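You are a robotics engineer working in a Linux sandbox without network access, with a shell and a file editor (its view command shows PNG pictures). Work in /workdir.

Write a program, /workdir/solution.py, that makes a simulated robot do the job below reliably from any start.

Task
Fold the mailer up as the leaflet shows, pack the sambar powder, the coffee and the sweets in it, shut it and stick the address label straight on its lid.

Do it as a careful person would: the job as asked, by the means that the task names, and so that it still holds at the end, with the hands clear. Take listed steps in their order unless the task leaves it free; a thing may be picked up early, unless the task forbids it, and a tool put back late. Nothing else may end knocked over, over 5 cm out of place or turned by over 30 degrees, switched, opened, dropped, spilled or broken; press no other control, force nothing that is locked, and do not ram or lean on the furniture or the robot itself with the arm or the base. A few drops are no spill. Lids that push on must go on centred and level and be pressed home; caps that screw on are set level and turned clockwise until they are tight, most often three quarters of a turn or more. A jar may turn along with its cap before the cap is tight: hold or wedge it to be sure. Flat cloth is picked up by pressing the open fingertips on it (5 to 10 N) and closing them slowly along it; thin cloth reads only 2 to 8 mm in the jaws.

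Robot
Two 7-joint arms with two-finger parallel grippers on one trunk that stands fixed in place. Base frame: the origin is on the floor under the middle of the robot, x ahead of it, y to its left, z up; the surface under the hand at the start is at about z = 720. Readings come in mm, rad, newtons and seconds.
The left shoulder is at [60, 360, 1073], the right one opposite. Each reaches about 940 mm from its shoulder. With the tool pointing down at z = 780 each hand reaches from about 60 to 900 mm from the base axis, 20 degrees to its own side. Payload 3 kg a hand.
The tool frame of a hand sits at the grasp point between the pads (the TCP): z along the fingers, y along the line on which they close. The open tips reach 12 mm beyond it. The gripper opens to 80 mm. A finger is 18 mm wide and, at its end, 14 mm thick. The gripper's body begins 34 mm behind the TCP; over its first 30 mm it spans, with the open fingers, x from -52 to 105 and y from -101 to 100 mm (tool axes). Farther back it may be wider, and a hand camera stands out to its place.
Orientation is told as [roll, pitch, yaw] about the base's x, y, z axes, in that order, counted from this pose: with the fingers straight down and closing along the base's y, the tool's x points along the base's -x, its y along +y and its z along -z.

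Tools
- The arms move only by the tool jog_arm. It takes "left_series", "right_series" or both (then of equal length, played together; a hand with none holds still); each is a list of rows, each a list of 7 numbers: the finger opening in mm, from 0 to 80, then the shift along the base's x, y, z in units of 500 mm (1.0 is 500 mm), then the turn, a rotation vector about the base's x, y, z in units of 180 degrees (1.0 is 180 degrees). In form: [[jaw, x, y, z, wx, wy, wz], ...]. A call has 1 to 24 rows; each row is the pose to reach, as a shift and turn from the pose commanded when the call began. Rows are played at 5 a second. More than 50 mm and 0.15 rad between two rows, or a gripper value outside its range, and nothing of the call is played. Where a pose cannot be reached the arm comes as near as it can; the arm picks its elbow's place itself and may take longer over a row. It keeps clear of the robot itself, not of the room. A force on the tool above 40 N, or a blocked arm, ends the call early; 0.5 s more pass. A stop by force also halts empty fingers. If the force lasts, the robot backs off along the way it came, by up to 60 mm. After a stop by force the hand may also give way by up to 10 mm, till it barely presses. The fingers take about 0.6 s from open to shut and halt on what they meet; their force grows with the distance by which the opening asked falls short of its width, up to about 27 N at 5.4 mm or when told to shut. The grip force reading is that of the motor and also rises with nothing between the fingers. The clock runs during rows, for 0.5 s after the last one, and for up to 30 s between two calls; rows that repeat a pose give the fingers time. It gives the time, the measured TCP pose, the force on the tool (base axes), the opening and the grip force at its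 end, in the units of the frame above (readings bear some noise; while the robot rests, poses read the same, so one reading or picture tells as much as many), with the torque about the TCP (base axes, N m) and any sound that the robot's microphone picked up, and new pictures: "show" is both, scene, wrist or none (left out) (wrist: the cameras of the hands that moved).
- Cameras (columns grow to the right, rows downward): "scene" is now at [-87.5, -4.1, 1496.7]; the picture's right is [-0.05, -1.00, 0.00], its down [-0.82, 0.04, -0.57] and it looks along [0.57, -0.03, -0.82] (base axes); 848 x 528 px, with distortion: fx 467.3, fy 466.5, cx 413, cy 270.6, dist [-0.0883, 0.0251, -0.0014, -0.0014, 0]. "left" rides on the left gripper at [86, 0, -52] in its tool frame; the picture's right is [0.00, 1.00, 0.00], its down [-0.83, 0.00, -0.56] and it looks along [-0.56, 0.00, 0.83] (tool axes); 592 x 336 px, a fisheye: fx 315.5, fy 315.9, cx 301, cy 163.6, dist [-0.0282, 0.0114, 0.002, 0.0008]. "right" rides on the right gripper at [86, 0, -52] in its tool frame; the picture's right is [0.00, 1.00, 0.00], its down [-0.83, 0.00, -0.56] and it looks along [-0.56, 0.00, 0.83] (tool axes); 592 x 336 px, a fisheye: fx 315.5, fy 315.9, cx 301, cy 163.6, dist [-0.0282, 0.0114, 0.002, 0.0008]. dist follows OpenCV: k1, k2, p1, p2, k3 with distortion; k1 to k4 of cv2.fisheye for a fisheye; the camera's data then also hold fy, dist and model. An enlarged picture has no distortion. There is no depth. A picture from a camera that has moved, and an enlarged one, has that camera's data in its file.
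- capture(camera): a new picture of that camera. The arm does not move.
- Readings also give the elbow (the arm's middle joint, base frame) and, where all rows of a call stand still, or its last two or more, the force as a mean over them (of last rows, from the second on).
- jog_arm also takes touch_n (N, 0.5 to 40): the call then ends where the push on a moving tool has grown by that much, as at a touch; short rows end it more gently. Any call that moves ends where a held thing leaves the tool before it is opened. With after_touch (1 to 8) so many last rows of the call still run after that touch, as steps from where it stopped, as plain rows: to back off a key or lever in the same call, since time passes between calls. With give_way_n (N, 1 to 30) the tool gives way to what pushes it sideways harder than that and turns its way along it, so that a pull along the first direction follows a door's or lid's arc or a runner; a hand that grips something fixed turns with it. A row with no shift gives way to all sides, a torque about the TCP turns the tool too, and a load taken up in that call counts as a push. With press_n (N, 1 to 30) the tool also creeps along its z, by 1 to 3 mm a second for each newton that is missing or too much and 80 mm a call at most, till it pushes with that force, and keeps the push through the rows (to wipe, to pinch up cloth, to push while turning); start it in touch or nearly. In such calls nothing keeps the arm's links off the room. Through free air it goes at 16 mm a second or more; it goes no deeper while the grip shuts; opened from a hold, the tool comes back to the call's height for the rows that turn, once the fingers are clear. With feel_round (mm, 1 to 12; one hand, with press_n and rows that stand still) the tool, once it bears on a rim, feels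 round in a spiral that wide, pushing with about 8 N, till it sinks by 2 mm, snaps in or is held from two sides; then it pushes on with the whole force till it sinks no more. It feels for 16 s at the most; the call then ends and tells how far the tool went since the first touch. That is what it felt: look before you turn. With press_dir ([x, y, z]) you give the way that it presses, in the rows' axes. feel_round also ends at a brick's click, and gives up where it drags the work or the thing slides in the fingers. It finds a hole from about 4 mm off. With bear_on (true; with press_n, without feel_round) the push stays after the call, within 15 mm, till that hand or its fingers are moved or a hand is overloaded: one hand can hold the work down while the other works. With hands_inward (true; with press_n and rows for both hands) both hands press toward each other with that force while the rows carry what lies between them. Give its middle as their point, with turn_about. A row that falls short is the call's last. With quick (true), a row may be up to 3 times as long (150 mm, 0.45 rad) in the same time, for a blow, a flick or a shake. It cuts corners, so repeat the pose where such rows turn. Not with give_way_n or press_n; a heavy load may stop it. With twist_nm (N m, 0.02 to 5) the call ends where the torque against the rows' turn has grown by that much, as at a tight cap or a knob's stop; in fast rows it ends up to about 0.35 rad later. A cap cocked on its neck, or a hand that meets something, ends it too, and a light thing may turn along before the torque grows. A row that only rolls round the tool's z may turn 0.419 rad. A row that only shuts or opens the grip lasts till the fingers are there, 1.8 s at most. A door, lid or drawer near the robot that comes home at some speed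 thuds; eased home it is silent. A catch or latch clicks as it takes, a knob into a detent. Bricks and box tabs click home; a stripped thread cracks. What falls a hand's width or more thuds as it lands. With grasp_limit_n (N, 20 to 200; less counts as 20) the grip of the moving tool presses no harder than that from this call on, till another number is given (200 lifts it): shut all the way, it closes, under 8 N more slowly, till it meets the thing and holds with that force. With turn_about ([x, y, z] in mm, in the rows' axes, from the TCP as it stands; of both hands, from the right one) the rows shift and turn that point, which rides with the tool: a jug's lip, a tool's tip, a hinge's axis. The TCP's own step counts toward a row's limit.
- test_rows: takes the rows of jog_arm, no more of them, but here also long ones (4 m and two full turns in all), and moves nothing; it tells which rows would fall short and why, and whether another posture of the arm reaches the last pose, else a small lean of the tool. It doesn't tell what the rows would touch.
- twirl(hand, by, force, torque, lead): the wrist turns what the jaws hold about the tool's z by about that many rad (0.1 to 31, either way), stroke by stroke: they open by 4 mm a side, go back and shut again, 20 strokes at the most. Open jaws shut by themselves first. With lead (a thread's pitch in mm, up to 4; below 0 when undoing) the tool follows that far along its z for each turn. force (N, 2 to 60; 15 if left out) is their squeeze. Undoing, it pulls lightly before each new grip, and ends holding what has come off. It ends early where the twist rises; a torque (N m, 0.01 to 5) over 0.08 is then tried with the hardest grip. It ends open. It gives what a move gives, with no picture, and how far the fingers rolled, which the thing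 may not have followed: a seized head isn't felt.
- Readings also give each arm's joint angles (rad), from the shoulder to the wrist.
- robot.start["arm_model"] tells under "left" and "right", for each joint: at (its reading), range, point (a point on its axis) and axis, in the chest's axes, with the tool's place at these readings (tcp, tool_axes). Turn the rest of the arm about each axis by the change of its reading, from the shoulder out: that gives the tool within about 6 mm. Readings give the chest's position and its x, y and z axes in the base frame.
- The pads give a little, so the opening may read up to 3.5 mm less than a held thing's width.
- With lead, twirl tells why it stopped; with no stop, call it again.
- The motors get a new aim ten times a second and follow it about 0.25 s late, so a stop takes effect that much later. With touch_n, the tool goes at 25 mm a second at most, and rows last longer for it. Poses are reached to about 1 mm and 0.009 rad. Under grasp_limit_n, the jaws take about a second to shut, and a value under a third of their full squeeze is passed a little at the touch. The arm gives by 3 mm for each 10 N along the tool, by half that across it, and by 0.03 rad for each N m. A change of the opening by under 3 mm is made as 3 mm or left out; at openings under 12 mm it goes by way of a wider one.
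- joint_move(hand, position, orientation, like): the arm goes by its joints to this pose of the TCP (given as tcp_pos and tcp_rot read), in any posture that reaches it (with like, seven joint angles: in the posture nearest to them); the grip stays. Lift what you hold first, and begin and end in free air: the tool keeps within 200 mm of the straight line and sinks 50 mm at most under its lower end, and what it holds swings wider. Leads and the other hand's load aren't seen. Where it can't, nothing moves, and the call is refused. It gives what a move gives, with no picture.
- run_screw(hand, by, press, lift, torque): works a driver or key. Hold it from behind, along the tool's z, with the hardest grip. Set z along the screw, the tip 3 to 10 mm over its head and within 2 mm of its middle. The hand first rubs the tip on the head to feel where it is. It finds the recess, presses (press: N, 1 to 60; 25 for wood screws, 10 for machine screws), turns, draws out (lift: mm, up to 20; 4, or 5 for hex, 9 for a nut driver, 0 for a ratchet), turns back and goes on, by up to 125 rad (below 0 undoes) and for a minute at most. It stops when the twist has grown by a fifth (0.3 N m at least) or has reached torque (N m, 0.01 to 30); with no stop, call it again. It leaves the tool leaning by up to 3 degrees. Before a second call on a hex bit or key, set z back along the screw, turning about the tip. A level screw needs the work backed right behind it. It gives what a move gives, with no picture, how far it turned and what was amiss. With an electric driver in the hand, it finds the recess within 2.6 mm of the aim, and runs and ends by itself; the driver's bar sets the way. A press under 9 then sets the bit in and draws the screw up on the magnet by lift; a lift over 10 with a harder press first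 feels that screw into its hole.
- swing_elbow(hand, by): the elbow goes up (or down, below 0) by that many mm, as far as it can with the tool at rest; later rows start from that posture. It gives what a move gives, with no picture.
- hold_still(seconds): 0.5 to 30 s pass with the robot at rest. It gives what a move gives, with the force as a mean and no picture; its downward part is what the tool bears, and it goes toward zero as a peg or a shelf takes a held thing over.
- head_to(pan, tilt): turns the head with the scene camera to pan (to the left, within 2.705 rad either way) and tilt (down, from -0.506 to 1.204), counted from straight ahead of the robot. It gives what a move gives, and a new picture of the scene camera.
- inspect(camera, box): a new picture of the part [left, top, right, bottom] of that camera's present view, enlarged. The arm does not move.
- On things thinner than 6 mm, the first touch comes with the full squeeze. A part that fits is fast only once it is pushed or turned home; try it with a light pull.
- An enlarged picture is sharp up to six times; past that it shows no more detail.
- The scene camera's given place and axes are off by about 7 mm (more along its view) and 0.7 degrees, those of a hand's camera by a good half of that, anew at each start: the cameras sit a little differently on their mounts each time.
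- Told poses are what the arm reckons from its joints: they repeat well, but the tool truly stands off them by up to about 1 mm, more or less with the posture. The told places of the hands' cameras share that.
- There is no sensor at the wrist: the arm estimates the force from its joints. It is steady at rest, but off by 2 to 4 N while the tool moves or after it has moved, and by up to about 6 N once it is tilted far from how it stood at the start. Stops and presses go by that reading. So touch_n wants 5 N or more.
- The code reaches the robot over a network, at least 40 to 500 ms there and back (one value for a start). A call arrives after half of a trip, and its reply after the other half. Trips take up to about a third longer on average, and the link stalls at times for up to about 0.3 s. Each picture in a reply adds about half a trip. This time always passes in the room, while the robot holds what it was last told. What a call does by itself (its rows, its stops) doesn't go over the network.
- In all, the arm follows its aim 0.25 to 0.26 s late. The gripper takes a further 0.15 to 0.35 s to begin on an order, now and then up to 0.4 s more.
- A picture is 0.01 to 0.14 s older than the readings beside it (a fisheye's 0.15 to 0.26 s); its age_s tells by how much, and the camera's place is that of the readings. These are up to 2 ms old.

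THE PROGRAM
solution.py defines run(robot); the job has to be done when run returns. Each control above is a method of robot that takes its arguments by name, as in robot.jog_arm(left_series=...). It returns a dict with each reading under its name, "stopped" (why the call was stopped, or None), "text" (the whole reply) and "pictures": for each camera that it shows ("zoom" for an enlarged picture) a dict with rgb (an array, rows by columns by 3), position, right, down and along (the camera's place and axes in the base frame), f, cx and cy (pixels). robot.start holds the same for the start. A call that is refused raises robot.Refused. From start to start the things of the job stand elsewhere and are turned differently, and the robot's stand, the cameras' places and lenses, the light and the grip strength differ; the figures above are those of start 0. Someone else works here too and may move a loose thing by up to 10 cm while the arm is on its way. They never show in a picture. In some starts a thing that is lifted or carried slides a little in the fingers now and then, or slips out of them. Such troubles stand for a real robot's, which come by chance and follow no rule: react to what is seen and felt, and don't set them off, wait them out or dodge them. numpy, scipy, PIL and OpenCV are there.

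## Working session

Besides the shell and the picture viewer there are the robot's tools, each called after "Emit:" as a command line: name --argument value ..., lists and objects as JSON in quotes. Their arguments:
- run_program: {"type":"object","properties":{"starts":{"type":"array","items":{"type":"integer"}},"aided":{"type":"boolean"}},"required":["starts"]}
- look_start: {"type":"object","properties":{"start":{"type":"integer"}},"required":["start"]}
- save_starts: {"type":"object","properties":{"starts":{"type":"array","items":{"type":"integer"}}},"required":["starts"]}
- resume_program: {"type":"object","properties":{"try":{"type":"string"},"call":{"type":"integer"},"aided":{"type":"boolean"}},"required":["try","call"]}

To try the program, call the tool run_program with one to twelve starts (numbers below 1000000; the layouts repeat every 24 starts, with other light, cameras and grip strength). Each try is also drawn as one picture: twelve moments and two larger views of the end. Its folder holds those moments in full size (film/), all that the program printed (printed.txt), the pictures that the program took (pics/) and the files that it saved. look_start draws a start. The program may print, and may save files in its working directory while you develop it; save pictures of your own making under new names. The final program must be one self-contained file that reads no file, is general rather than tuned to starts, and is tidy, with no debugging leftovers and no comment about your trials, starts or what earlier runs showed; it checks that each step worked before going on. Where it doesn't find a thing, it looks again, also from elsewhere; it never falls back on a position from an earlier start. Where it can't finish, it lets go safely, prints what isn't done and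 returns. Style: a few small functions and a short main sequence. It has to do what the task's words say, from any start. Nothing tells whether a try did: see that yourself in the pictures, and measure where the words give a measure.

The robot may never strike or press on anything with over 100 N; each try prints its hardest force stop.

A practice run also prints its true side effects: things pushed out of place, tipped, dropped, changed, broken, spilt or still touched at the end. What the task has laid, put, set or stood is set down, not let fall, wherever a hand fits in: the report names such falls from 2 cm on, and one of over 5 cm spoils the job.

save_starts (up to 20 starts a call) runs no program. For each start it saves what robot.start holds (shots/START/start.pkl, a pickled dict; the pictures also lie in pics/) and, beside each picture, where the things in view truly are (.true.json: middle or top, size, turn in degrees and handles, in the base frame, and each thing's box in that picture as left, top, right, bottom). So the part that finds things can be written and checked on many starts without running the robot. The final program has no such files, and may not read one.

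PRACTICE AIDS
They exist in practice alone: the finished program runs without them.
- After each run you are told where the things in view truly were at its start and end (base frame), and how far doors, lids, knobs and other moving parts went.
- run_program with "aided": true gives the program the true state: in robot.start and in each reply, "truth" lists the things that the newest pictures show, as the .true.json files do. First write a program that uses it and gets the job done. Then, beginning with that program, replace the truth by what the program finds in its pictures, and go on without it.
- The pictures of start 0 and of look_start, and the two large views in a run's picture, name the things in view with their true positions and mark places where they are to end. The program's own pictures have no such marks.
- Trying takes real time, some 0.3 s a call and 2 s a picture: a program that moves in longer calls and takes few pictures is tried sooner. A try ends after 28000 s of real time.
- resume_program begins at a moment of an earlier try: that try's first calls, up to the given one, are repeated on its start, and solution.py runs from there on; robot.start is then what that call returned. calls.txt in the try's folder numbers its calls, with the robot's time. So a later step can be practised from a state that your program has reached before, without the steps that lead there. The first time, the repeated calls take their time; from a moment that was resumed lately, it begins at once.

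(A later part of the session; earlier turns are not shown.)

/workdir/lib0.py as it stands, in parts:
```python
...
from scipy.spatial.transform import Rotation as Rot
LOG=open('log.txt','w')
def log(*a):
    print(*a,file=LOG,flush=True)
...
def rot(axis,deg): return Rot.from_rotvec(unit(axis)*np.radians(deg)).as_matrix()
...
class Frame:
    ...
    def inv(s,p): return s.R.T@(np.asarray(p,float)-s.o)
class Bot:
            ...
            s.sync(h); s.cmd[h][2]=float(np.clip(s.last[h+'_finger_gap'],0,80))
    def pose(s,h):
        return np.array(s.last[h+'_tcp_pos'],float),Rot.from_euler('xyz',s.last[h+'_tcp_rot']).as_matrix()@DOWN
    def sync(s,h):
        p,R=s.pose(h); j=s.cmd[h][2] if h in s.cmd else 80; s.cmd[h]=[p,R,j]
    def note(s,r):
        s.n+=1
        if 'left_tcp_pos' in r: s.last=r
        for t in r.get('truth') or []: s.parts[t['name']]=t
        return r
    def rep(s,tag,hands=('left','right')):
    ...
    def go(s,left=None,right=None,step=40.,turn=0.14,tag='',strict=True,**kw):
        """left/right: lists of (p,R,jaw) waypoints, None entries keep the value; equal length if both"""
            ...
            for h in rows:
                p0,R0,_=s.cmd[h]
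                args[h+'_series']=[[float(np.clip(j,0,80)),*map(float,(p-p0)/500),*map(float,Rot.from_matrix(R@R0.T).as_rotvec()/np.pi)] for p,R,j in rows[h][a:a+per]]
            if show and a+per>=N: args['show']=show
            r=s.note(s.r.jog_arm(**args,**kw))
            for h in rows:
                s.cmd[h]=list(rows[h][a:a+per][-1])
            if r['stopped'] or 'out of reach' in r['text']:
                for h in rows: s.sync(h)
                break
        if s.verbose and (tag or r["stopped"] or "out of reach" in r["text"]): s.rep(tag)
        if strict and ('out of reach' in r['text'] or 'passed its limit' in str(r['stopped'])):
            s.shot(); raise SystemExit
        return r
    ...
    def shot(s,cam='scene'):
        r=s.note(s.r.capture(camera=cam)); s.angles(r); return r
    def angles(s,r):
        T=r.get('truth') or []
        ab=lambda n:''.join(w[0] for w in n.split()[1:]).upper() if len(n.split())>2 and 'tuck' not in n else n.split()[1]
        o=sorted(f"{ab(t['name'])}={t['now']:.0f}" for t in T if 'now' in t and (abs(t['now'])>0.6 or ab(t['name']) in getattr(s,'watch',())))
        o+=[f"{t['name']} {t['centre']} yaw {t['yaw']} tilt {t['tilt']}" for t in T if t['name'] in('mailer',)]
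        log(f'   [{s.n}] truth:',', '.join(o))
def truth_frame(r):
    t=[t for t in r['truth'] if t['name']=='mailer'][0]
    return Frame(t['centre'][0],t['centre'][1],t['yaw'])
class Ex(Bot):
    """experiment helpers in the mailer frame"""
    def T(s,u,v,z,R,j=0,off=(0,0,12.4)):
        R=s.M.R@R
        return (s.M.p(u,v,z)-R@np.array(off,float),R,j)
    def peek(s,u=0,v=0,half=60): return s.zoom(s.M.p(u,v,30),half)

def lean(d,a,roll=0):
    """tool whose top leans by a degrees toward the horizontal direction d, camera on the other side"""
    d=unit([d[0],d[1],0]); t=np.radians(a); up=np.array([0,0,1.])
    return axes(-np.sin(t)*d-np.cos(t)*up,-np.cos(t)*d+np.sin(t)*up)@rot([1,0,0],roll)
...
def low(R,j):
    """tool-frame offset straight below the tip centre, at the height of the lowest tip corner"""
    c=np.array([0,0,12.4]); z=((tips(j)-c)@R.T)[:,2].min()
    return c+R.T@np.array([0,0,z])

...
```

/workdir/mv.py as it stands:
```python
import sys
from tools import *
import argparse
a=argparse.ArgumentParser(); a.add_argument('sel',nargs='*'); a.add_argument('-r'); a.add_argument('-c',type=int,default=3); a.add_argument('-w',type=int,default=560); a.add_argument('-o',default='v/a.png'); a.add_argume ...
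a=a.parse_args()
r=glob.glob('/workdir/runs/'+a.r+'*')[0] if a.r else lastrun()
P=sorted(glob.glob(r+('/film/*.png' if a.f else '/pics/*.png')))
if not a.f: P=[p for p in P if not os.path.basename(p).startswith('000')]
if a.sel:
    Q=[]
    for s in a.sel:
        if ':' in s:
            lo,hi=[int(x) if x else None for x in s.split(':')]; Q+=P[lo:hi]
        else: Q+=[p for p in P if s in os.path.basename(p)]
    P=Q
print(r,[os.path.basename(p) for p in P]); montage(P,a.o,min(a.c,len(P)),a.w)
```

Emit:
run_program --starts '[5]' --aided true

```text
start 5: the program ran to its end; ended at 19 s after 12 calls; force stops 0; side effects: parcel front is still touched; parcel lid is still touched; picture: runs/011_start5/film.png
truly, at the start (base frame, mm): mailer middle [489.0, -22.0, 721.0], turned -83.0 degrees; sambar powder middle [494.0, 397.0, 738.0], turned -135.0 degrees; mailer inside top [493.0, -22.0, 723.0], turned -83.0 degrees; coffee middle [558.0, 342.0, 738.0], turned -131.0 degrees; sweets middle [623.0, 287.0, 738.0], turned -127.0 degrees; address label middle [505.0, -467.0, 795.0], turned -46.0 degrees; mailer left inner wall middle [464.0, 179.0, 721.0], turned to 0.0 degrees (shut 90.0, open 0.0); mailer left wall top middle [468.0, 142.0, 721.0], turned to 0.0 degrees (shut 90.0, open 0.0); parcel goods board middle [558.0, 342.0, 724.0], turned -131.0 degrees; mailer left outer wall middle [473.0, 105.0, 721.0], turned to -0.0 degrees (shut 90.0, open 0.0); mailer left front ear middle [389.0, 80.0, 721.0], turned to -0.0 degrees (shut 90.0, open 0.0); mailer left back ear middle [561.0, 102.0, 721.0], turned to 0.0 degrees (shut 90.0, open 0.0); mailer right lid wing middle [677.0, -107.0, 721.0], turned to 0.0 degrees (shut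 90.0, open 0.0); mailer right back ear middle [590.0, -124.0, 721.0], turned to 0.0 degrees (shut 90.0, open 0.0); mailer right inner wall middle [515.0, -224.0, 721.0], turned to 0.0 degrees (shut 90.0, open 0.0); mailer right wall top middle [510.0, -187.0, 721.0], turned to 0.0 degrees (shut 90.0, open 0.0)
truly, at the end (base frame, mm): mailer middle [493.0, -22.0, 730.0], turned -83.0 degrees; sambar powder middle [494.0, 397.0, 738.0], turned -135.0 degrees; mailer inside top [497.0, -22.0, 731.0], turned -83.0 degrees; coffee middle [558.0, 342.0, 738.0], turned -131.0 degrees; sweets middle [623.0, 287.0, 738.0], turned -127.0 degrees; mailer lid middle [667.0, -1.0, 721.0], turned to 2.6 degrees (shut 90.0, open 0.0); mailer front wall middle [406.0, -33.0, 739.0], turned to 0.6 degrees (shut 90.0, open 0.0); mailer back wall middle [581.0, -12.0, 723.0], turned to 3.2 degrees (shut 90.0, open 0.0); mailer right lid wing middle [680.0, -108.0, 722.0], turned to 0.0 degrees (shut 90.0, open 0.0); mailer tuck flap middle [750.0, 9.0, 721.0], turned to 0.0 degrees (shut 90.0, open 0.0); mailer right back ear middle [593.0, -125.0, 723.0], turned to 0.0 degrees (shut 90.0, open 0.0); mailer left front ear middle [394.0, 80.0, 739.0], turned to 0.0 degrees (shut 90.0, open 0.0); mailer left lid wing middle [654.0, 105.0, 722.0], turned to 0.0 degrees (shut 90.0, open 0.0); mailer right front ear middle [421.0, -146.0, 739.0], turned to 0.0 degrees (shut 90.0, open 0.0); mailer left back ear middle [566.0, 101.0, 723.0], turned to 0.0 degrees (shut 90.0, open 0.0); mailer left outer wall middle [478.0, 105.0, 730.0], turned to -0.0 degrees (shut 90.0, open 0.0)
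truly, parts that move: mailer left inner wall turns from 90 (shut) to 0 (open) degrees: 0 at the start, 0 to 0 on the way, 0 at the end; mailer left wall top turns from 90 (shut) to 0 (open) degrees: 0 at the start, 0 to 0 on the way, 0 at the end; mailer left outer wall turns from 90 (shut) to 0 (open) degrees: -0 at the start, -0 to -0 on the way, -0 at the end; mailer left front ear turns from 90 (shut) to 0 (open) degrees: -0 at the start, -0 to -0 on the way, 0 at the end; mailer left back ear turns from 90 (shut) to 0 (open) degrees: 0 at the start, 0 to 0 on the way, 0 at the end; mailer right lid wing turns from 90 (shut) to 0 (open) degrees: 0 at the start, 0 to 0 on the way, 0 at the end; mailer right back ear turns from 90 (shut) to 0 (open) degrees: 0 at the start, 0 to 0 on the way, 0 at the end; mailer right inner wall turns from 90 (shut) to 0 (open) degrees: 0 at the start, 0 to 0 on the way, 0 at the end
```

```bash
cd /workdir; ./lg | cut -c1-330; python3 mv.py -w 400 -c 4
```

```text
[4] press: t=11.1 |l p(17 157 19) e(0.2 0.8 8.3) F(-2.3 -4.5 16.2) g0.0 |r p(0 -139 13) e(-0.5 -0.2 0.5) F(0.4 -1.5 0.0) g60.0
[5] push: t=12.7 |l p(17 158 18) e(0.5 1.8 8.2) F(-0.3 -1.4 15.2) g0.0 |r p(1 -132 13) e(-0.1 -2.5 0.2) F(2.1 -6.3 0.8) g60.0
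[6] roll: t=14.2 |l p(18 159 18) e(0.9 2.5 8.2) F(0.7 0.4 14.2) g0.0 |r p(-1 -130 20) e(-0.1 -1.2 -0.6) F(2.7 -4.2 -0.2) g60.2
[ 0.18895206 -0.97207406  0.1391731 ]
   [7] truth: BW=2, FW=0, lid=2, mailer [492.0, -23.0, 727.0] yaw -83.0 tilt 4
[8] pitch: t=16.9 |l p(18 159 18) e(0.9 2.6 8.2) F(0.8 1.0 13.9) g0.0 |r p(-0 -132 24) e(0.2 -1.1 0.1) F(0.7 -2.1 -0.6) g60.0
   [9] truth: BW=3, FW=0, lid=3, mailer [493.0, -23.0, 731.0] yaw -83.0 tilt 6
[10] yaw: t=18.8 |l p(18 160 18) e(0.9 3.3 8.2) F(2.9 2.9 13.8) g0.0 |r p(-5 -135 24) e(-1.9 -4.4 0.6) F(0.3 -10.1 0.8) g59.8
   [11] truth: BW=3, FW=1, lid=3, mailer [493.0, -22.0, 730.0] yaw -83.0 tilt 6
   [12] truth: BW=3, FW=1, lid=3, mailer [493.0, -22.0, 730.0] yaw -83.0 tilt 6
/workdir/runs/011_start5 ['009_zoom.png', '011_zoom.png', '014_zoom.png', '015_right.png']
```

View /workdir/v/a.png

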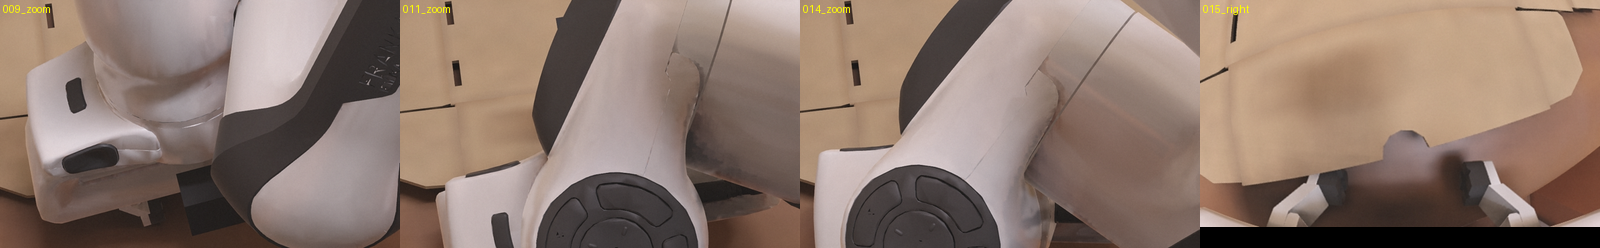

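```bash
cd /workdir; cat > e2.py <<'EOF'
def main(robot):
    b=Ex(robot); M=b.M=truth_frame(robot.start); T=b.T; b.watch=['FW']
    RL=lean([-0.5,1],35); oL=low(RL,0)
    R0=lean([0,-1],0); J=70; A=(9,35,12.4)
    Rz=lambda a:rot([0,0,1],a)
    b.go(left=T(20,150,40,RL,0,oL),right=T(35,-135,60,Rz(4)@R0,J,A))
    b.go(left=T(20,150,5,RL,0,oL),right=T(35,-128,4,Rz(4)@R0,J,A),step=15)
    b.go(left=T(20,150,-5,RL,0,oL),right=T(35,-128,0,Rz(4)@R0,J,A),step=1.2)
    b.go(right=T(35,-118,0,Rz(4)@R0,J,A),step=2,tag='push')
    b.go(right=[T(35,-117.5,21,Rz(4)@lean([0,-1],0,-14),J,A),T(35,-116,30,Rz(3)@lean([0,-1],45,-14),J,A)],step=3,turn=0.08,tag='roll')
    b.go(right=T(35,-118,30,Rz(-1)@lean([0,-1],45,-14),J,A),step=2,turn=0.05,tag='yaw')
    b.peek(0,-60,60)
    B=(9,-41,12.4-18)
    pB=M.inv(b.cmd['right'][0]+b.cmd['right'][1]@B); log(pB)
    b.go(right=T(*pB,Rz(-4)@lean([0,-1],45,-14),J,B),turn=0.05)
    b.go(right=T(*pB,Rz(-4)@lean([0,-1],45,0),J,B),turn=0.05)
    b.go(right=T(*pB,lean([0,-1],45,0),J,B),turn=0.05,tag='under')
    b.peek(0,-60,60)
    RL=lean([-0.5,1],42); oL=low(RL,0)
    b.go(left=[T(20,150,30,RL,0,oL),T(0,35,30,RL,0,oL),T(0,35,15,RL,0,oL)],step=15)
    b.go(left=T(0,35,-3,RL,0,oL),step=1.5,tag='press')
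    r=b.peek(0,-60,60)
    M=b.M=truth_frame(r)
    E=(9,0,12.4); R=lean([0,-1],45)
    def arc(a,r=52): 
        t=np.radians(a); return T(0,-54-r*np.cos(t)-1.5*np.sin(t),1.5+r*np.sin(t)-1.5*np.cos(t),R,J,E)
    log(M.inv(b.cmd['right'][0]+b.cmd['right'][1]@E))
    for top in (45,70,90,110):
        b.go(right=[arc(a) for a in range(25,top+1,5)],tag=f'fold {top}')
        b.peek(0,-60,60)
        b.go(right=[arc(a) for a in range(top,24,-5)],tag='back')
        b.peek(0,-60,60)
EOF
cat lib0.py e2.py > solution.py
```

```text
(no output)
```

Emit:
run_program --starts '[5]' --aided true

```text
start 5: the program ran to its end; ended at 54 s after 31 calls; force stops 0; side effects: parcel is still touched; picture: runs/012_start5/film.png
truly, at the start (base frame, mm): mailer middle [489.0, -22.0, 721.0], turned -83.0 degrees; sambar powder middle [494.0, 397.0, 738.0], turned -135.0 degrees; mailer inside top [493.0, -22.0, 723.0], turned -83.0 degrees; coffee middle [558.0, 342.0, 738.0], turned -131.0 degrees; sweets middle [623.0, 287.0, 738.0], turned -127.0 degrees; address label middle [505.0, -467.0, 795.0], turned -46.0 degrees; mailer left inner wall middle [464.0, 179.0, 721.0], turned to 0.0 degrees (shut 90.0, open 0.0); mailer left wall top middle [468.0, 142.0, 721.0], turned to 0.0 degrees (shut 90.0, open 0.0); parcel goods board middle [558.0, 342.0, 724.0], turned -131.0 degrees; mailer left outer wall middle [473.0, 105.0, 721.0], turned to -0.0 degrees (shut 90.0, open 0.0); mailer left front ear middle [389.0, 80.0, 721.0], turned to -0.0 degrees (shut 90.0, open 0.0); mailer left back ear middle [561.0, 102.0, 721.0], turned to 0.0 degrees (shut 90.0, open 0.0); mailer right lid wing middle [677.0, -107.0, 721.0], turned to 0.0 degrees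 (shut 90.0, open 0.0); mailer right back ear middle [590.0, -124.0, 721.0], turned to 0.0 degrees (shut 90.0, open 0.0); mailer right inner wall middle [515.0, -224.0, 721.0], turned to 0.0 degrees (shut 90.0, open 0.0); mailer right wall top middle [510.0, -187.0, 721.0], turned to 0.0 degrees (shut 90.0, open 0.0)
truly, at the end (base frame, mm): mailer middle [492.0, -22.0, 721.0], turned -83.0 degrees; sambar powder middle [494.0, 397.0, 738.0], turned -135.0 degrees; mailer inside top [496.0, -22.0, 723.0], turned -83.0 degrees; coffee middle [558.0, 342.0, 738.0], turned -131.0 degrees; sweets middle [623.0, 287.0, 738.0], turned -127.0 degrees; mailer front wall middle [405.0, -33.0, 722.0], turned to 0.0 degrees (shut 90.0, open 0.0); mailer back wall middle [580.0, -12.0, 721.0], turned to -0.0 degrees (shut 90.0, open 0.0); mailer left front ear middle [392.0, 80.0, 722.0], turned to 0.0 degrees (shut 90.0, open 0.0); mailer right front ear middle [419.0, -146.0, 722.0], turned to 0.0 degrees (shut 90.0, open 0.0); mailer left back ear middle [565.0, 101.0, 722.0], turned to 0.0 degrees (shut 90.0, open 0.0); mailer right back ear middle [592.0, -125.0, 722.0], turned to 0.0 degrees (shut 90.0, open 0.0); mailer left outer wall middle [477.0, 105.0, 721.0], turned to 0.0 degrees (shut 90.0, open 0.0); mailer lid middle [667.0, -1.0, 722.0], turned to 0.0 degrees (shut 90.0, open 0.0); mailer right outer wall middle [508.0, -149.0, 721.0], turned to -0.0 degrees (shut 90.0, open 0.0); mailer left wall top middle [473.0, 142.0, 721.0], turned to 0.0 degrees (shut 90.0, open 0.0); mailer left lid wing middle [653.0, 105.0, 722.0], turned to 0.0 degrees (shut 90.0, open 0.0)
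truly, parts that move: mailer left inner wall turns from 90 (shut) to 0 (open) degrees: 0 at the start, 0 to 0 on the way, 0 at the end; mailer left wall top turns from 90 (shut) to 0 (open) degrees: 0 at the start, 0 to 0 on the way, 0 at the end; mailer left outer wall turns from 90 (shut) to 0 (open) degrees: -0 at the start, -0 to -0 on the way, 0 at the end; mailer left front ear turns from 90 (shut) to 0 (open) degrees: -0 at the start, -0 to -0 on the way, 0 at the end; mailer left back ear turns from 90 (shut) to 0 (open) degrees: 0 at the start, 0 to 0 on the way, 0 at the end; mailer right lid wing turns from 90 (shut) to 0 (open) degrees: 0 at the start, 0 to 0 on the way, 0 at the end; mailer right back ear turns from 90 (shut) to 0 (open) degrees: 0 at the start, 0 to 0 on the way, 0 at the end; mailer right inner wall turns from 90 (shut) to 0 (open) degrees: 0 at the start, 0 to 0 on the way, 0 at the end
```

```bash
cd /workdir; ./lg | cut -c1-330; python3 mv.py -w 400 -c 4
```

```text
[5] push: t=11.9 |l p(18 158 19) e(0.9 1.9 8.5) F(-0.9 -0.9 14.5) g0.0 |r p(1 -131 13) e(-0.0 -1.8 0.4) F(2.7 -4.8 1.7) g70.0
[6] roll: t=15.6 |l p(18 159 19) e(0.8 2.9 8.3) F(2.7 3.1 12.6) g0.0 |r p(-2 -127 27) e(-0.4 -0.0 1.0) F(1.1 -1.8 0.1) g70.0
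[7] yaw: t=16.7 |l p(18 159 19) e(0.8 2.9 8.3) F(2.6 3.1 12.4) g0.0 |r p(-3 -126 26) e(-0.5 -0.1 0.1) F(0.9 -1.4 -0.5) g70.0
   [8] truth: FW=0, mailer [493.0, -22.0, 722.0] yaw -83.0 tilt 0
[ -43.07381215 -115.98605517   29.3489378 ]
[11] under: t=20.7 |l p(18 159 19) e(0.8 2.9 8.3) F(2.1 3.1 12.5) g0.0 |r p(-2 -118 19) e(-0.4 0.0 0.1) F(-0.4 -1.0 -0.9) g70.0
   [12] truth: FW=0, mailer [493.0, -22.0, 722.0] yaw -83.0 tilt 0
[14] press: t=27.1 |l p(-4 43 18) e(-0.3 0.2 6.0) F(-2.5 -3.1 14.9) g0.0 |r p(-3 -119 19) e(-0.5 -0.4 0.3) F(-0.2 -1.1 -0.6) g70.0
   [15] truth: FW=0, mailer [492.0, -22.0, 721.0] yaw -83.0 tilt 0
[  -2.43942018 -106.23577156   16.62101574]
[16] fold 45: t=29.0 |l p(-4 40 18) e(-0.3 0.2 6.0) F(-2.5 -3.0 15.0) g0.0 |r p(-0 -107 40) e(-0.4 -0.1 0.5) F(0.2 -0.4 -1.5) g70.0
   [17] truth: FW=0, mailer [492.0, -22.0, 721.0] yaw -83.0 tilt 0
[18] back: t=30.9 |l p(-4 40 18) e(-0.3 0.2 6.0) F(-2.3 -3.0 15.0) g0.0 |r p(-0 -117 25) e(-0.3 -0.1 0.4) F(0.3 -1.0 2.0) g70.0
   [19] truth: FW=0, mailer [492.0, -22.0, 721.0] yaw -83.0 tilt 0
[20] fold 70: t=33.8 |l p(-4 40 18) e(-0.3 0.3 6.0) F(-2.5 -3.1 15.0) g0.0 |r p(-0 -88 52) e(-0.0 0.2 0.1) F(0.1 -1.5 0.3) g70.0
   [21] truth: FW=0, mailer [492.0, -22.0, 721.0] yaw -83.0 tilt 0
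[22] back: t=36.8 |l p(-4 40 18) e(-0.3 0.3 6.0) F(-2.2 -3.1 15.0) g0.0 |r p(-1 -117 25) e(-0.5 -0.4 0.1) F(0.3 -0.5 0.9) g70.0
   [23] truth: FW=0, mailer [492.0, -22.0, 721.0] yaw -83.0 tilt 0
[24] fold 90: t=40.5 |l p(-4 40 18) e(-0.3 0.3 6.0) F(-2.5 -3.3 15.7) g0.0 |r p(-0 -71 56) e(-0.5 -0.4 0.1) F(-0.3 -0.9 -0.4) g70.0
   [25] truth: FW=0, mailer [492.0, -22.0, 721.0] yaw -83.0 tilt 0
[26] back: t=44.2 |l p(-4 40 18) e(-0.2 0.4 6.0) F(-2.0 -2.8 14.8) g0.0 |r p(-0 -117 25) e(-0.4 -0.1 0.3) F(0.4 -2.2 -0.5) g70.0
   [27] truth: FW=0, mailer [492.0, -22.0, 721.0] yaw -83.0 tilt 0
[28] fold 110: t=48.7 |l p(-4 40 18) e(-0.2 0.4 6.0) F(-2.4 -3.0 15.2) g0.0 |r p(-0 -53 54) e(-0.0 -0.6 0.7) F(0.1 -1.6 0.1) g70.0
   [29] truth: FW=0, mailer [492.0, -22.0, 721.0] yaw -83.0 tilt 0
[30] back: t=53.2 |l p(-4 40 18) e(-0.2 0.4 6.0) F(-2.4 -2.7 14.7) g0.0 |r p(-1 -117 25) e(-0.6 -0.2 0.3) F(-0.5 -0.6 1.5) g70.0
   [31] truth: FW=0, mailer [492.0, -22.0, 721.0] yaw -83.0 tilt 0
/workdir/runs/012_start5 ['010_zoom.png', '015_zoom.png', '019_zoom.png', '021_zoom.png', '024_zoom.png', '026_zoom.png', '029_zoom.png', '031_zoom.png', '034_zoom.png', '036_zoom.png', '039_zoom.png']
```

```bash
cd /workdir; python3 - <<'EOF'
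s=open('e2.py').read()
s=s.replace("T(20,150,-5,RL,0,oL)","T(20,150,-7,RL,0,oL)")
s=s.replace("b.go(right=T(35,-118,0,","b.go(right=T(35,-116,0,")
s=s.replace("""b.go(right=[T(35,-117.5,21,Rz(4)@lean([0,-1],0,-14),J,A),T(35,-116,30,Rz(3)@lean([0,-1],45,-14),J,A)],step=3,turn=0.08,tag='roll')""",
"""b.go(right=T(35,-114,21,Rz(4)@lean([0,-1],0,-14),J,A),step=3,turn=0.08,tag='roll')
    b.peek(0,-60,60)
    b.go(right=T(35,-111,30,Rz(4)@lean([0,-1],45,-14),J,A),step=3,turn=0.08,tag='pitch')
    b.peek(0,-60,60)""")
s=s.replace("T(35,-118,30,Rz(-1)","T(35,-114,30,Rz(-1)")
s=s.replace("""tag='under')
    b.peek(0,-60,60)""","""tag='under')
    b.peek(0,-60,60)
    if b.parts['mailer']['tilt']<2: return""")
open('e2.py','w').write(s)
EOF
cat lib0.py e2.py > solution.py
```

```text
(no output)
```

Emit:
run_program --starts '[5]' --aided true

```text
start 5: the program ran to its end; ended at 55 s after 34 calls; force stops 0; side effects: parcel is still touched; picture: runs/013_start5/film.png
truly, at the start (base frame, mm): mailer middle [489.0, -22.0, 721.0], turned -83.0 degrees; sambar powder middle [494.0, 397.0, 738.0], turned -135.0 degrees; mailer inside top [493.0, -22.0, 723.0], turned -83.0 degrees; coffee middle [558.0, 342.0, 738.0], turned -131.0 degrees; sweets middle [623.0, 287.0, 738.0], turned -127.0 degrees; address label middle [505.0, -467.0, 795.0], turned -46.0 degrees; mailer left inner wall middle [464.0, 179.0, 721.0], turned to 0.0 degrees (shut 90.0, open 0.0); mailer left wall top middle [468.0, 142.0, 721.0], turned to 0.0 degrees (shut 90.0, open 0.0); parcel goods board middle [558.0, 342.0, 724.0], turned -131.0 degrees; mailer left outer wall middle [473.0, 105.0, 721.0], turned to -0.0 degrees (shut 90.0, open 0.0); mailer left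 front ear middle [389.0, 80.0, 721.0], turned to -0.0 degrees (shut 90.0, open 0.0); mailer left back ear middle [561.0, 102.0, 721.0], turned to 0.0 degrees (shut 90.0, open 0.0); mailer right lid wing middle [677.0, -107.0, 721.0], turned to 0.0 degrees (shut 90.0, open 0.0); mailer right back ear middle [590.0, -124.0, 721.0], turned to 0.0 degrees (shut 90.0, open 0.0); mailer right inner wall middle [515.0, -224.0, 721.0], turned to 0.0 degrees (shut 90.0, open 0.0); mailer right wall top middle [510.0, -187.0, 721.0], turned to 0.0 degrees (shut 90.0, open 0.0)
truly, at the end (base frame, mm): mailer middle [509.0, -22.0, 721.0], turned -82.0 degrees; sambar powder middle [494.0, 397.0, 738.0], turned -135.0 degrees; mailer inside top [513.0, -21.0, 723.0], turned -82.0 degrees; coffee middle [558.0, 342.0, 738.0], turned -131.0 degrees; sweets middle [623.0, 287.0, 738.0], turned -127.0 degrees; mailer front wall middle [435.0, -32.0, 749.0], turned to 52.7 degrees (shut 90.0, open 0.0); mailer back wall middle [597.0, -10.0, 721.0], turned to -0.0 degrees (shut 90.0, open 0.0); mailer left front ear middle [420.0, 81.0, 748.0], turned to 0.0 degrees (shut 90.0, open 0.0); mailer right front ear middle [451.0, -145.0, 748.0], turned to 0.0 degrees (shut 90.0, open 0.0); mailer left back ear middle [580.0, 103.0, 722.0], turned to 0.0 degrees (shut 90.0, open 0.0); mailer left outer wall middle [491.0, 105.0, 722.0], turned to 0.5 degrees (shut 90.0, open 0.0); mailer right back ear middle [611.0, -123.0, 722.0], turned to 0.1 degrees (shut 90.0, open 0.0); mailer right outer wall middle [526.0, -149.0, 722.0], turned to 0.4 degrees (shut 90.0, open 0.0); mailer lid middle [683.0, 2.0, 722.0], turned to 0.1 degrees (shut 90.0, open 0.0); mailer left wall top middle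 [486.0, 142.0, 722.0], turned to -0.0 degrees (shut 90.0, open 0.0); mailer right wall top middle [532.0, -186.0, 722.0], turned to -0.0 degrees (shut 90.0, open 0.0)
truly, parts that move: mailer left inner wall turns from 90 (shut) to 0 (open) degrees: 0 at the start, 0 to 0 on the way, 0 at the end; mailer left wall top turns from 90 (shut) to 0 (open) degrees: 0 at the start, 0 to 0 on the way, -0 at the end; mailer left outer wall turns from 90 (shut) to 0 (open) degrees: -0 at the start, -0 to 0.7 on the way, 0.5 at the end; mailer left front ear turns from 90 (shut) to 0 (open) degrees: -0 at the start, -0 to -0 on the way, 0 at the end; mailer left back ear turns from 90 (shut) to 0 (open) degrees: 0 at the start, 0 to 0 on the way, 0 at the end; mailer right lid wing turns from 90 (shut) to 0 (open) degrees: 0 at the start, 0 to 0.1 on the way, 0.1 at the end; mailer right back ear turns from 90 (shut) to 0 (open) degrees: 0 at the start, 0 to 0.1 on the way, 0.1 at the end; mailer right inner wall turns from 90 (shut) to 0 (open) degrees: 0 at the start, 0 to 0 on the way, 0 at the end
```

```bash
cd /workdir; ./lg | cut -c1-330; python3 mv.py -w 400 -c 4
```

```text
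[5] push: t=12.2 |l p(18 159 18) e(1.0 2.6 10.1) F(-1.1 -0.5 18.5) g0.0 |r p(1 -131 13) e(-0.0 -3.1 0.4) F(2.7 -7.2 1.4) g70.0
[6] roll: t=13.9 |l p(18 160 18) e(0.9 3.6 10.1) F(0.7 2.2 16.8) g0.0 |r p(-1 -128 24) e(0.0 -2.5 -0.2) F(2.1 -6.0 -1.1) g70.2
   [7] truth: BW=3, FW=1, lid=3, mailer [494.0, -23.0, 731.0] yaw -83.0 tilt 6
[8] pitch: t=16.8 |l p(18 161 18) e(1.1 4.2 10.1) F(1.1 3.7 16.3) g0.0 |r p(-2 -125 26) e(-0.5 -2.6 0.1) F(1.5 -6.5 -0.5) g70.2
   [9] truth: BW=5, FW=2, lid=4, mailer [495.0, -23.0, 734.0] yaw -83.0 tilt 8
[10] yaw: t=18.1 |l p(18 161 18) e(1.1 4.2 10.1) F(0.8 3.4 16.5) g0.0 |r p(-3 -123 27) e(-0.7 -0.6 0.6) F(0.7 -3.0 -0.7) g70.0
   [11] truth: BW=5, FW=2, lid=4, mailer [495.0, -23.0, 735.0] yaw -83.0 tilt 9
[ -43.07381215 -111.98605517   29.3489378 ]
[14] under: t=22.2 |l p(18 161 18) e(1.1 4.2 10.1) F(0.3 3.0 16.9) g0.0 |r p(-2 -115 19) e(-0.4 -0.2 -0.0) F(-0.5 -0.5 -1.3) g70.0
   [15] truth: BW=4, FW=2, lid=5, mailer [495.0, -23.0, 735.0] yaw -83.0 tilt 9
[17] press: t=28.5 |l p(-4 43 19) e(-0.2 0.3 6.8) F(-2.7 -2.1 16.3) g0.0 |r p(-3 -115 18) e(-0.5 -0.6 -0.6) F(-0.1 -1.0 -3.4) g70.0
   [18] truth: BW=2, FW=13, LOW=1, ROW=1, mailer [505.0, -22.0, 723.0] yaw -83.0 tilt 2
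[  -4.02372165 -115.13887153   16.62101574]
[19] fold 45: t=30.4 |l p(-5 30 18) e(0.2 3.9 5.9) F(-0.0 4.5 11.6) g0.0 |r p(-1 -109 40) e(-1.4 -2.3 0.7) F(-0.4 -4.1 0.9) g70.0
   [20] truth: FW=42, mailer [509.0, -22.0, 721.0] yaw -82.0 tilt 0
[21] back: t=32.4 |l p(-5 30 18) e(0.2 3.9 5.9) F(-0.1 4.2 11.7) g0.0 |r p(-0 -117 25) e(-0.3 -0.1 0.2) F(0.6 -1.0 0.5) g69.9
   [22] truth: FW=27, mailer [509.0, -22.0, 721.0] yaw -82.0 tilt 0
[23] fold 70: t=35.4 |l p(-5 30 18) e(0.2 3.9 6.1) F(-0.2 4.0 11.8) g0.0 |r p(-0 -90 52) e(-0.2 -1.8 -0.6) F(-0.1 -4.0 -1.2) g70.0
   [24] truth: FW=63, mailer [509.0, -22.0, 722.0] yaw -82.0 tilt 0
[25] back: t=38.4 |l p(-5 30 18) e(0.2 3.9 5.9) F(-0.4 4.1 11.7) g0.0 |r p(-1 -117 25) e(-0.8 -0.5 0.1) F(0.7 -0.2 0.7) g70.0
   [26] truth: FW=30, mailer [509.0, -22.0, 721.0] yaw -82.0 tilt 0
[27] fold 90: t=42.1 |l p(-5 30 18) e(0.2 3.9 5.9) F(0.2 4.2 11.7) g0.0 |r p(-0 -72 56) e(-0.5 -1.4 0.5) F(-0.0 -5.9 -0.1) g70.0
   [28] truth: FW=84, mailer [509.0, -22.0, 721.0] yaw -82.0 tilt 0
[29] back: t=45.8 |l p(-5 30 18) e(0.2 3.9 5.9) F(-0.2 4.2 11.8) g0.0 |r p(-1 -117 25) e(-0.6 -0.1 0.5) F(-0.8 -1.3 -0.5) g70.0
   [30] truth: FW=42, mailer [509.0, -22.0, 721.0] yaw -82.0 tilt 0
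[31] fold 110: t=50.3 |l p(-5 30 18) e(0.2 3.8 5.9) F(0.1 4.0 11.8) g0.0 |r p(-1 -54 54) e(-0.5 -0.9 1.2) F(0.5 -3.9 1.3) g70.0
   [32] truth: FW=105, mailer [509.0, -22.0, 721.0] yaw -82.0 tilt 0
[33] back: t=54.8 |l p(-5 30 18) e(0.2 3.8 5.9) F(0.3 4.2 11.6) g0.0 |r p(-1 -117 25) e(-0.6 -0.6 0.2) F(-0.4 -0.8 1.4) g70.0
   [34] truth: FW=53, mailer [509.0, -22.0, 721.0] yaw -82.0 tilt 0
/workdir/runs/013_start5 ['009_zoom.png', '011_zoom.png', '014_zoom.png', '018_zoom.png', '022_zoom.png', '024_zoom.png', '027_zoom.png', '029_zoom.png', '032_zoom.png', '034_zoom.png', '037_zoom.png', '039_zoom.png', '042_zoom.png']
```

```bash
cd /workdir; python3 - <<'EOF'
s=open('lib0.py').read()
s=s.replace("    def pose(s,h):","""        s.states={}
        if RESUME:
            s.n=RESUME['n']
            for h in('left','right'): s.cmd[h]=[np.array(RESUME[h][0]),np.array(RESUME[h][1]),RESUME[h][2]]
            if RESUME.get('M'): s.M=Frame(*RESUME['M'])
    def save(s):
        st={h:[s.cmd[h][0].tolist(),s.cmd[h][1].tolist(),float(s.cmd[h][2])] for h in s.cmd}
        st['n']=s.n; st['M']=[s.M.o[0],s.M.o[1],s.M.yaw] if s.M else None
        st['q']={h:list(s.last[h+'_joint angles']) for h in s.cmd}; st['elbow']={h:list(s.last[h+'_elbow']) for h in s.cmd}
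        with open('states.txt','a') as f: print(json.dumps(st),file=f)
    def pose(s,h):""",1)
s=s.replace("""                for h in rows: s.sync(h)
                break
""","""                for h in rows: s.sync(h)
                s.save(); break
            s.save()
""")
s=s.replace("    def angles(s,r):\n","    def angles(s,r):\n        s.save()\n")
s=s.replace("LOG=open","RESUME=None\nLOG=open")
open('lib0.py','w').write(s)
EOF
cat > mk.py <<'EOF'
import sys,glob,json
lib=open('/workdir/lib0.py').read(); e=open(sys.argv[1]).read()
if len(sys.argv)>2:
    d=glob.glob('/workdir/runs/'+sys.argv[2]+'*')[0]; n=int(sys.argv[3])
    S=[json.loads(l) for l in open(glob.glob(d+'/**/states.txt',recursive=True)[0])]
    st=[s for s in S if s['n']<=n][-1]; st['n']=n
    lib=lib.replace('RESUME=None','RESUME='+repr(st))
open('/workdir/solution.py','w').write(lib+e)
EOF
cat > e3.py <<'EOF'
def main(robot):
    b=Ex(robot); T=b.T; b.watch=['FW']; b.n=34
    M=b.M=truth_frame(robot.start)
    b.cmd['left'][0]=b.cmd['left'][0]-M.R@np.array([0.2,3.8,5.9])
    J=70;E=(9,0,12.4)
    def arc(a,r=52,l=45): 
        t=np.radians(a); return T(0,-54-r*np.cos(t)-1.5*np.sin(t),1.5+r*np.sin(t)-1.5*np.cos(t),lean([0,-1],l),J,E)
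    def cycle(top,wait=0,l=45):
        b.go(right=[arc(a,l=min(45,45-(a-90)*0.5)) for a in range(40,top+1,5)],tag=f'fold {top}',strict=False)
        b.peek(0,-60,60)
        if wait: b.note(robot.hold_still(seconds=wait)); b.rep('held')
        b.go(right=[arc(a,l=min(45,45-(a-90)*0.5)) for a in range(top,39,-10)])
        b.peek(0,-60,60)
    cycle(110); cycle(110,20)
    b.note(robot.hold_still(seconds=30)); b.peek(0,-60,60)
    RL=lean([-1,0],40); oL=low(RL,0)
    b.go(left=[(b.cmd['left'][0]+[0,0,40],None,None),T(-200,0,60,RL,0,oL),T(-200,0,6,RL,70,oL)],step=20)
    b.go(left=T(-200,0,-6,RL,70,oL),step=1.5,tag='press')
    cycle(140); cycle(160); cycle(175)
EOF
python3 mk.py e3.py
```

```text
(no output)
```

Emit:
resume_program --try "013_start5" --call 34 --aided true

```text
start 5: the program crashed; ended at 59 s after 1 calls; force stops 0; side effects: parcel is still touched; parcel front is still touched; picture: runs/014_start5/film.png
truly, at the start (base frame, mm): mailer middle [489.0, -22.0, 721.0], turned -83.0 degrees; sambar powder middle [494.0, 397.0, 738.0], turned -135.0 degrees; mailer inside top [493.0, -22.0, 723.0], turned -83.0 degrees; coffee middle [558.0, 342.0, 738.0], turned -131.0 degrees; sweets middle [623.0, 287.0, 738.0], turned -127.0 degrees; address label middle [505.0, -467.0, 795.0], turned -46.0 degrees; mailer left inner wall middle [464.0, 179.0, 721.0], turned to 0.0 degrees (shut 90.0, open 0.0); mailer left wall top middle [468.0, 142.0, 721.0], turned to 0.0 degrees (shut 90.0, open 0.0); parcel goods board middle [558.0, 342.0, 724.0], turned -131.0 degrees; mailer left outer wall middle [473.0, 105.0, 721.0], turned to -0.0 degrees (shut 90.0, open 0.0); mailer left front ear middle [389.0, 80.0, 721.0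], turned to -0.0 degrees (shut 90.0, open 0.0); mailer left back ear middle [561.0, 102.0, 721.0], turned to 0.0 degrees (shut 90.0, open 0.0); mailer right lid wing middle [677.0, -107.0, 721.0], turned to 0.0 degrees (shut 90.0, open 0.0); mailer right back ear middle [590.0, -124.0, 721.0], turned to 0.0 degrees (shut 90.0, open 0.0); mailer right inner wall middle [515.0, -224.0, 721.0], turned to 0.0 degrees (shut 90.0, open 0.0); mailer right wall top middle [510.0, -187.0, 721.0], turned to 0.0 degrees (shut 90.0, open 0.0)
truly, at the end (base frame, mm): mailer middle [509.0, -22.0, 721.0], turned -82.0 degrees; sambar powder middle [494.0, 397.0, 738.0], turned -135.0 degrees; mailer inside top [513.0, -21.0, 723.0], turned -82.0 degrees; coffee middle [558.0, 342.0, 738.0], turned -131.0 degrees; sweets middle [623.0, 287.0, 738.0], turned -127.0 degrees; address label middle [505.0, -467.0, 795.0], turned -46.0 degrees; mailer front wall middle [467.0, -28.0, 754.0], turned to 109.6 degrees (shut 90.0, open 0.0); mailer back wall middle [597.0, -10.0, 721.0], turned to -0.0 degrees (shut 90.0, open 0.0); mailer right front ear middle [482.0, -140.0, 753.0], turned to 0.0 degrees (shut 90.0, open 0.0); mailer left front ear middle [451.0, 85.0, 753.0], turned to 0.0 degrees (shut 90.0, open 0.0); mailer left back ear middle [580.0, 103.0, 722.0], turned to 0.0 degrees (shut 90.0, open 0.0); mailer left outer wall middle [491.0, 105.0, 722.0], turned to 0.5 degrees (shut 90.0, open 0.0); mailer right back ear middle [611.0, -123.0, 722.0], turned to 0.1 degrees (shut 90.0, open 0.0); mailer right outer wall middle [526.0, -149.0, 722.0], turned to 0.4 degrees (shut 90.0, open 0.0); mailer lid middle [683.0, 2.0, 722.0], turned to 0.1 degrees (shut 90.0, open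 0.0); mailer left wall top middle [486.0, 142.0, 722.0], turned to -0.0 degrees (shut 90.0, open 0.0)
truly, parts that move: mailer left inner wall turns from 90 (shut) to 0 (open) degrees: 0 at the start, 0 to 0 on the way, 0 at the end; mailer left wall top turns from 90 (shut) to 0 (open) degrees: 0 at the start, 0 to 0 on the way, -0 at the end; mailer left outer wall turns from 90 (shut) to 0 (open) degrees: -0 at the start, -0 to 0.7 on the way, 0.5 at the end; mailer left front ear turns from 90 (shut) to 0 (open) degrees: -0 at the start, -0 to -0 on the way, 0 at the end; mailer left back ear turns from 90 (shut) to 0 (open) degrees: 0 at the start, 0 to 0 on the way, 0 at the end; mailer right lid wing turns from 90 (shut) to 0 (open) degrees: 0 at the start, 0 to 0.1 on the way, 0.1 at the end; mailer right back ear turns from 90 (shut) to 0 (open) degrees: 0 at the start, 0 to 0.1 on the way, 0.1 at the end; mailer right inner wall turns from 90 (shut) to 0 (open) degrees: 0 at the start, 0 to 0 on the way, 0 at the end
Traceback (most recent call last):
  File "solution.py", line 144, in run
    try: main(robot)
         ~~~~^^^^^^^
  File "solution.py", line 159, in main
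    cycle(110); cycle(110,20)
    ~~~~~^^^^^
  File "solution.py", line 155, in cycle
    b.peek(0,-60,60)
    ~~~~~~^^^^^^^^^^
  File "solution.py", line 130, in peek
    def peek(s,u=0,v=0,half=60): return s.zoom(s.M.p(u,v,30),half)
                                        ~~~~~~^^^^^^^^^^^^^^^^^^^^
  File "solution.py", line 108, in zoom
    pic=s.r.start['pictures'][cam] if cam not in getattr(s,'pics',{}) else s.pics[cam]
        ~~~~~~~~~~~~~~~~~~~~~^^^^^
KeyError: 'scene'
```

```bash
cd /workdir; ./lg | cut -c1-330; python3 mv.py -w 400 -c 4
```

```text
[35] fold 110: t=58.8 |l p(-5 26 18) e(0.2 3.8 5.9) F(-0.7 3.8 12.3) g0.0 |r p(0 -52 57) e(0.3 0.1 0.7) F(1.5 -6.0 1.6) g70.0
/workdir/runs/014_start5 ['043_zoom.png']
```

```bash
cd /workdir; python3 - <<'EOF'
s=open('lib0.py').read()
s=s.replace("""        pic=s.r.start['pictures'][cam] if cam not in getattr(s,'pics',{}) else s.pics[cam]
""","""        if not hasattr(s,'cam'):
            s.cam=s.r.start['pictures'].get('scene') or s.shot()['pictures']['scene']
        pic=s.cam
""")
open('lib0.py','w').write(s)
EOF
python3 mk.py e3.py
```

```text
(no output)
```

Emit:
resume_program --try "013_start5" --call 34 --aided true

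```text
start 5: the program ran to its end; ended at 154 s after 28 calls; force stops 2, the hardest at 55 N; side effects: parcel front is still touched; parcel left inner is still touched; picture: runs/015_start5/film.png
truly, at the start (base frame, mm): mailer middle [489.0, -22.0, 721.0], turned -83.0 degrees; sambar powder middle [494.0, 397.0, 738.0], turned -135.0 degrees; mailer inside top [493.0, -22.0, 723.0], turned -83.0 degrees; coffee middle [558.0, 342.0, 738.0], turned -131.0 degrees; sweets middle [623.0, 287.0, 738.0], turned -127.0 degrees; address label middle [505.0, -467.0, 795.0], turned -46.0 degrees; mailer left inner wall middle [464.0, 179.0, 721.0], turned to 0.0 degrees (shut 90.0, open 0.0); mailer left wall top middle [468.0, 142.0, 721.0], turned to 0.0 degrees (shut 90.0, open 0.0); parcel goods board middle [558.0, 342.0, 724.0], turned -131.0 degrees; mailer left outer wall middle [473.0, 105.0, 721.0], turned to -0.0 degrees (shut 90.0, open 0.0); mailer left front ear middle [389.0, 80.0, 721.0], turned to -0.0 degrees (shut 90.0, open 0.0); mailer left back ear middle [561.0, 102.0, 721.0], turned to 0.0 degrees (shut 90.0, open 0.0); mailer right lid wing middle [677.0, -107.0, 721.0], turned to 0.0 degrees (shut 90.0, open 0.0); mailer right back ear middle [590.0, -124.0, 721.0], turned to 0.0 degrees (shut 90.0, open 0.0); mailer right inner wall middle [515.0, -224.0, 721.0], turned to 0.0 degrees (shut 90.0, open 0.0); mailer right wall top middle [510.0, -187.0, 721.0], turned to 0.0 degrees (shut 90.0, open 0.0)
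truly, at the end (base frame, mm): mailer middle [524.0, -18.0, 721.0], turned -79.0 degrees; sambar powder middle [494.0, 397.0, 738.0], turned -135.0 degrees; mailer inside top [528.0, -17.0, 723.0], turned -79.0 degrees; address label middle [505.0, -467.0, 795.0], turned -46.0 degrees; mailer left inner wall middle [486.0, 182.0, 721.0], turned to 0.1 degrees (shut 90.0, open 0.0); mailer front wall middle [498.0, -23.0, 742.0], turned to 143.5 degrees (shut 90.0, open 0.0); mailer left wall top middle [493.0, 145.0, 722.0], turned to -0.1 degrees (shut 90.0, open 0.0); mailer left outer wall middle [500.0, 108.0, 722.0], turned to 0.0 degrees (shut 90.0, open 0.0); mailer left front ear middle [472.0, 87.0, 747.0], turned to -16.8 degrees (shut 90.0, open 0.0); mailer right front ear middle [514.0, -134.0, 747.0], turned to -16.8 degrees (shut 90.0, open 0.0); mailer back wall middle [611.0, -1.0, 722.0], turned to 0.0 degrees (shut 90.0, open 0.0); mailer left back ear middle [588.0, 111.0, 722.0], turned to 0.0 degrees (shut 90.0, open 0.0); mailer right outer wall middle [548.0, -143.0, 722.0], turned to 0.0 degrees (shut 90.0, open 0.0); mailer right back ear middle [631.0, -113.0, 722.0], turned to 0.1 degrees (shut 90.0, open 0.0); mailer right wall top middle [555.0, -180.0, 722.0], turned to 0.0 degrees (shut 90.0, open 0.0); parcel goods board middle [558.0, 342.0, 724.0], turned -131.0 degrees
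truly, parts that move: mailer left inner wall turns from 90 (shut) to 0 (open) degrees: 0 at the start, 0 to 0.3 on the way, 0.1 at the end; mailer left wall top turns from 90 (shut) to 0 (open) degrees: 0 at the start, -0.2 to 0 on the way, -0.1 at the end; mailer left outer wall turns from 90 (shut) to 0 (open) degrees: -0 at the start, -0 to 0.5 on the way, 0 at the end; mailer left front ear turns from 90 (shut) to 0 (open) degrees: -0 at the start, -17 to -0 on the way, -16.8 at the end; mailer left back ear turns from 90 (shut) to 0 (open) degrees: 0 at the start, 0 to 0 on the way, 0 at the end; mailer right lid wing turns from 90 (shut) to 0 (open) degrees: 0 at the start, 0 to 0 on the way, 0 at the end; mailer right back ear turns from 90 (shut) to 0 (open) degrees: 0 at the start, 0 to 0.1 on the way, 0.1 at the end; mailer right inner wall turns from 90 (shut) to 0 (open) degrees: 0 at the start, 0 to 0 on the way, 0 at the end
aborted
```

```bash
cd /workdir; ./lg | cut -c1-330; python3 mv.py -w 400 -c 4 -- -8:
```

```text
[35] fold 110: t=58.8 |l p(-5 26 18) e(0.2 3.8 5.9) F(-0.7 3.8 12.3) g0.0 |r p(0 -52 57) e(0.3 0.1 0.7) F(1.5 -6.0 1.6) g70.0
   [36] truth: FW=110, mailer [509.0, -22.0, 721.0] yaw -82.0 tilt 0
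   [37] truth: FW=110, mailer [509.0, -22.0, 721.0] yaw -82.0 tilt 0
   [39] truth: FW=58, mailer [509.0, -22.0, 721.0] yaw -82.0 tilt 0
[40] fold 110: t=65.5 |l p(-5 26 18) e(0.2 3.8 5.9) F(0.2 3.9 11.7) g0.0 |r p(0 -52 57) e(0.0 0.4 0.7) F(0.3 -3.3 1.4) g70.0
   [41] truth: FW=110, mailer [509.0, -22.0, 721.0] yaw -82.0 tilt 0
[42] held: t=86.4 |l p(-5 26 18) e(0.2 3.7 5.9) F(-0.2 3.9 11.8) g0.0 |r p(-0 -52 56) e(-0.0 0.2 0.5) F(0.8 -3.1 1.2) g70.0
   [44] truth: FW=64, mailer [509.0, -22.0, 721.0] yaw -82.0 tilt 0
   [46] truth: FW=64, mailer [509.0, -22.0, 721.0] yaw -82.0 tilt 0
[48] press: t=126.2 |l p(-209 -0 18) e(-0.7 -0.2 8.5) F(1.3 -3.6 28.9) g69.5 |r p(-0 -109 37) e(-0.2 0.7 0.7) F(1.0 -1.8 1.4) g70.0
[49] fold 140: t=131.0 |l p(-209 0 18) e(-0.7 0.0 8.5) F(1.1 -2.8 28.1) g69.5 |r p(-0 -29 47) e(-0.3 -0.9 2.2) F(0.5 -4.9 3.7) g69.9
   [50] truth: FW=138, LFE=-3, RFE=-3, mailer [509.0, -22.0, 721.0] yaw -82.0 tilt 0
   [52] truth: FW=73, LFE=-1, RFE=-1, mailer [509.0, -22.0, 722.0] yaw -82.0 tilt 0
[54] fold 160: t=141.2 |l p(-209 1 18) e(-1.1 1.3 8.5) F(1.9 1.1 25.8) g69.5 |r p(-0 -19 42) e(-0.4 -2.2 10.8) F(6.2 -15.5 24.7) g69.0
   [55] truth: FW=145, LFE=-14, RFE=-14, mailer [515.0, -20.0, 721.0] yaw -81.0 tilt 0
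   [57] truth: FW=80, LFE=-6, RFE=-6, mailer [515.0, -20.0, 722.0] yaw -81.0 tilt 0
[59] fold 175: t=152.1 |l p(-210 3 18) e(-1.8 2.7 9.0) F(2.5 2.5 2.8) g69.7 |r p(-1 -15 42) e(0.0 0.0 0.0) F(1.9 -2.5 6.4) g69.9 STOP row 14 (right hand): passed its limit at 55 N (the readings are from after the stop)
   [60] truth: FW=144, LFE=-16, RFE=-16, mailer [521.0, -18.0, 721.0] yaw -80.0 tilt 0
[61] : t=153.3 |l p(-210 3 18) e(-2.0 2.6 8.9) F(1.8 2.0 3.3) g69.5 |r p(-1 -12 42) e(0.0 0.0 0.0) F(1.3 -3.3 6.5) g69.9 STOP row 2 (right hand): passed its limit at 53 N (the readings are from after the stop)
   [62] truth: FW=144, LFE=-17, RFE=-17, mailer [524.0, -18.0, 721.0] yaw -79.0 tilt 0
/workdir/runs/015_start5 ['056_zoom.png', '059_zoom.png', '064_zoom.png', '067_zoom.png', '070_zoom.png', '073_zoom.png', '076_zoom.png', '079_scene.png']
```

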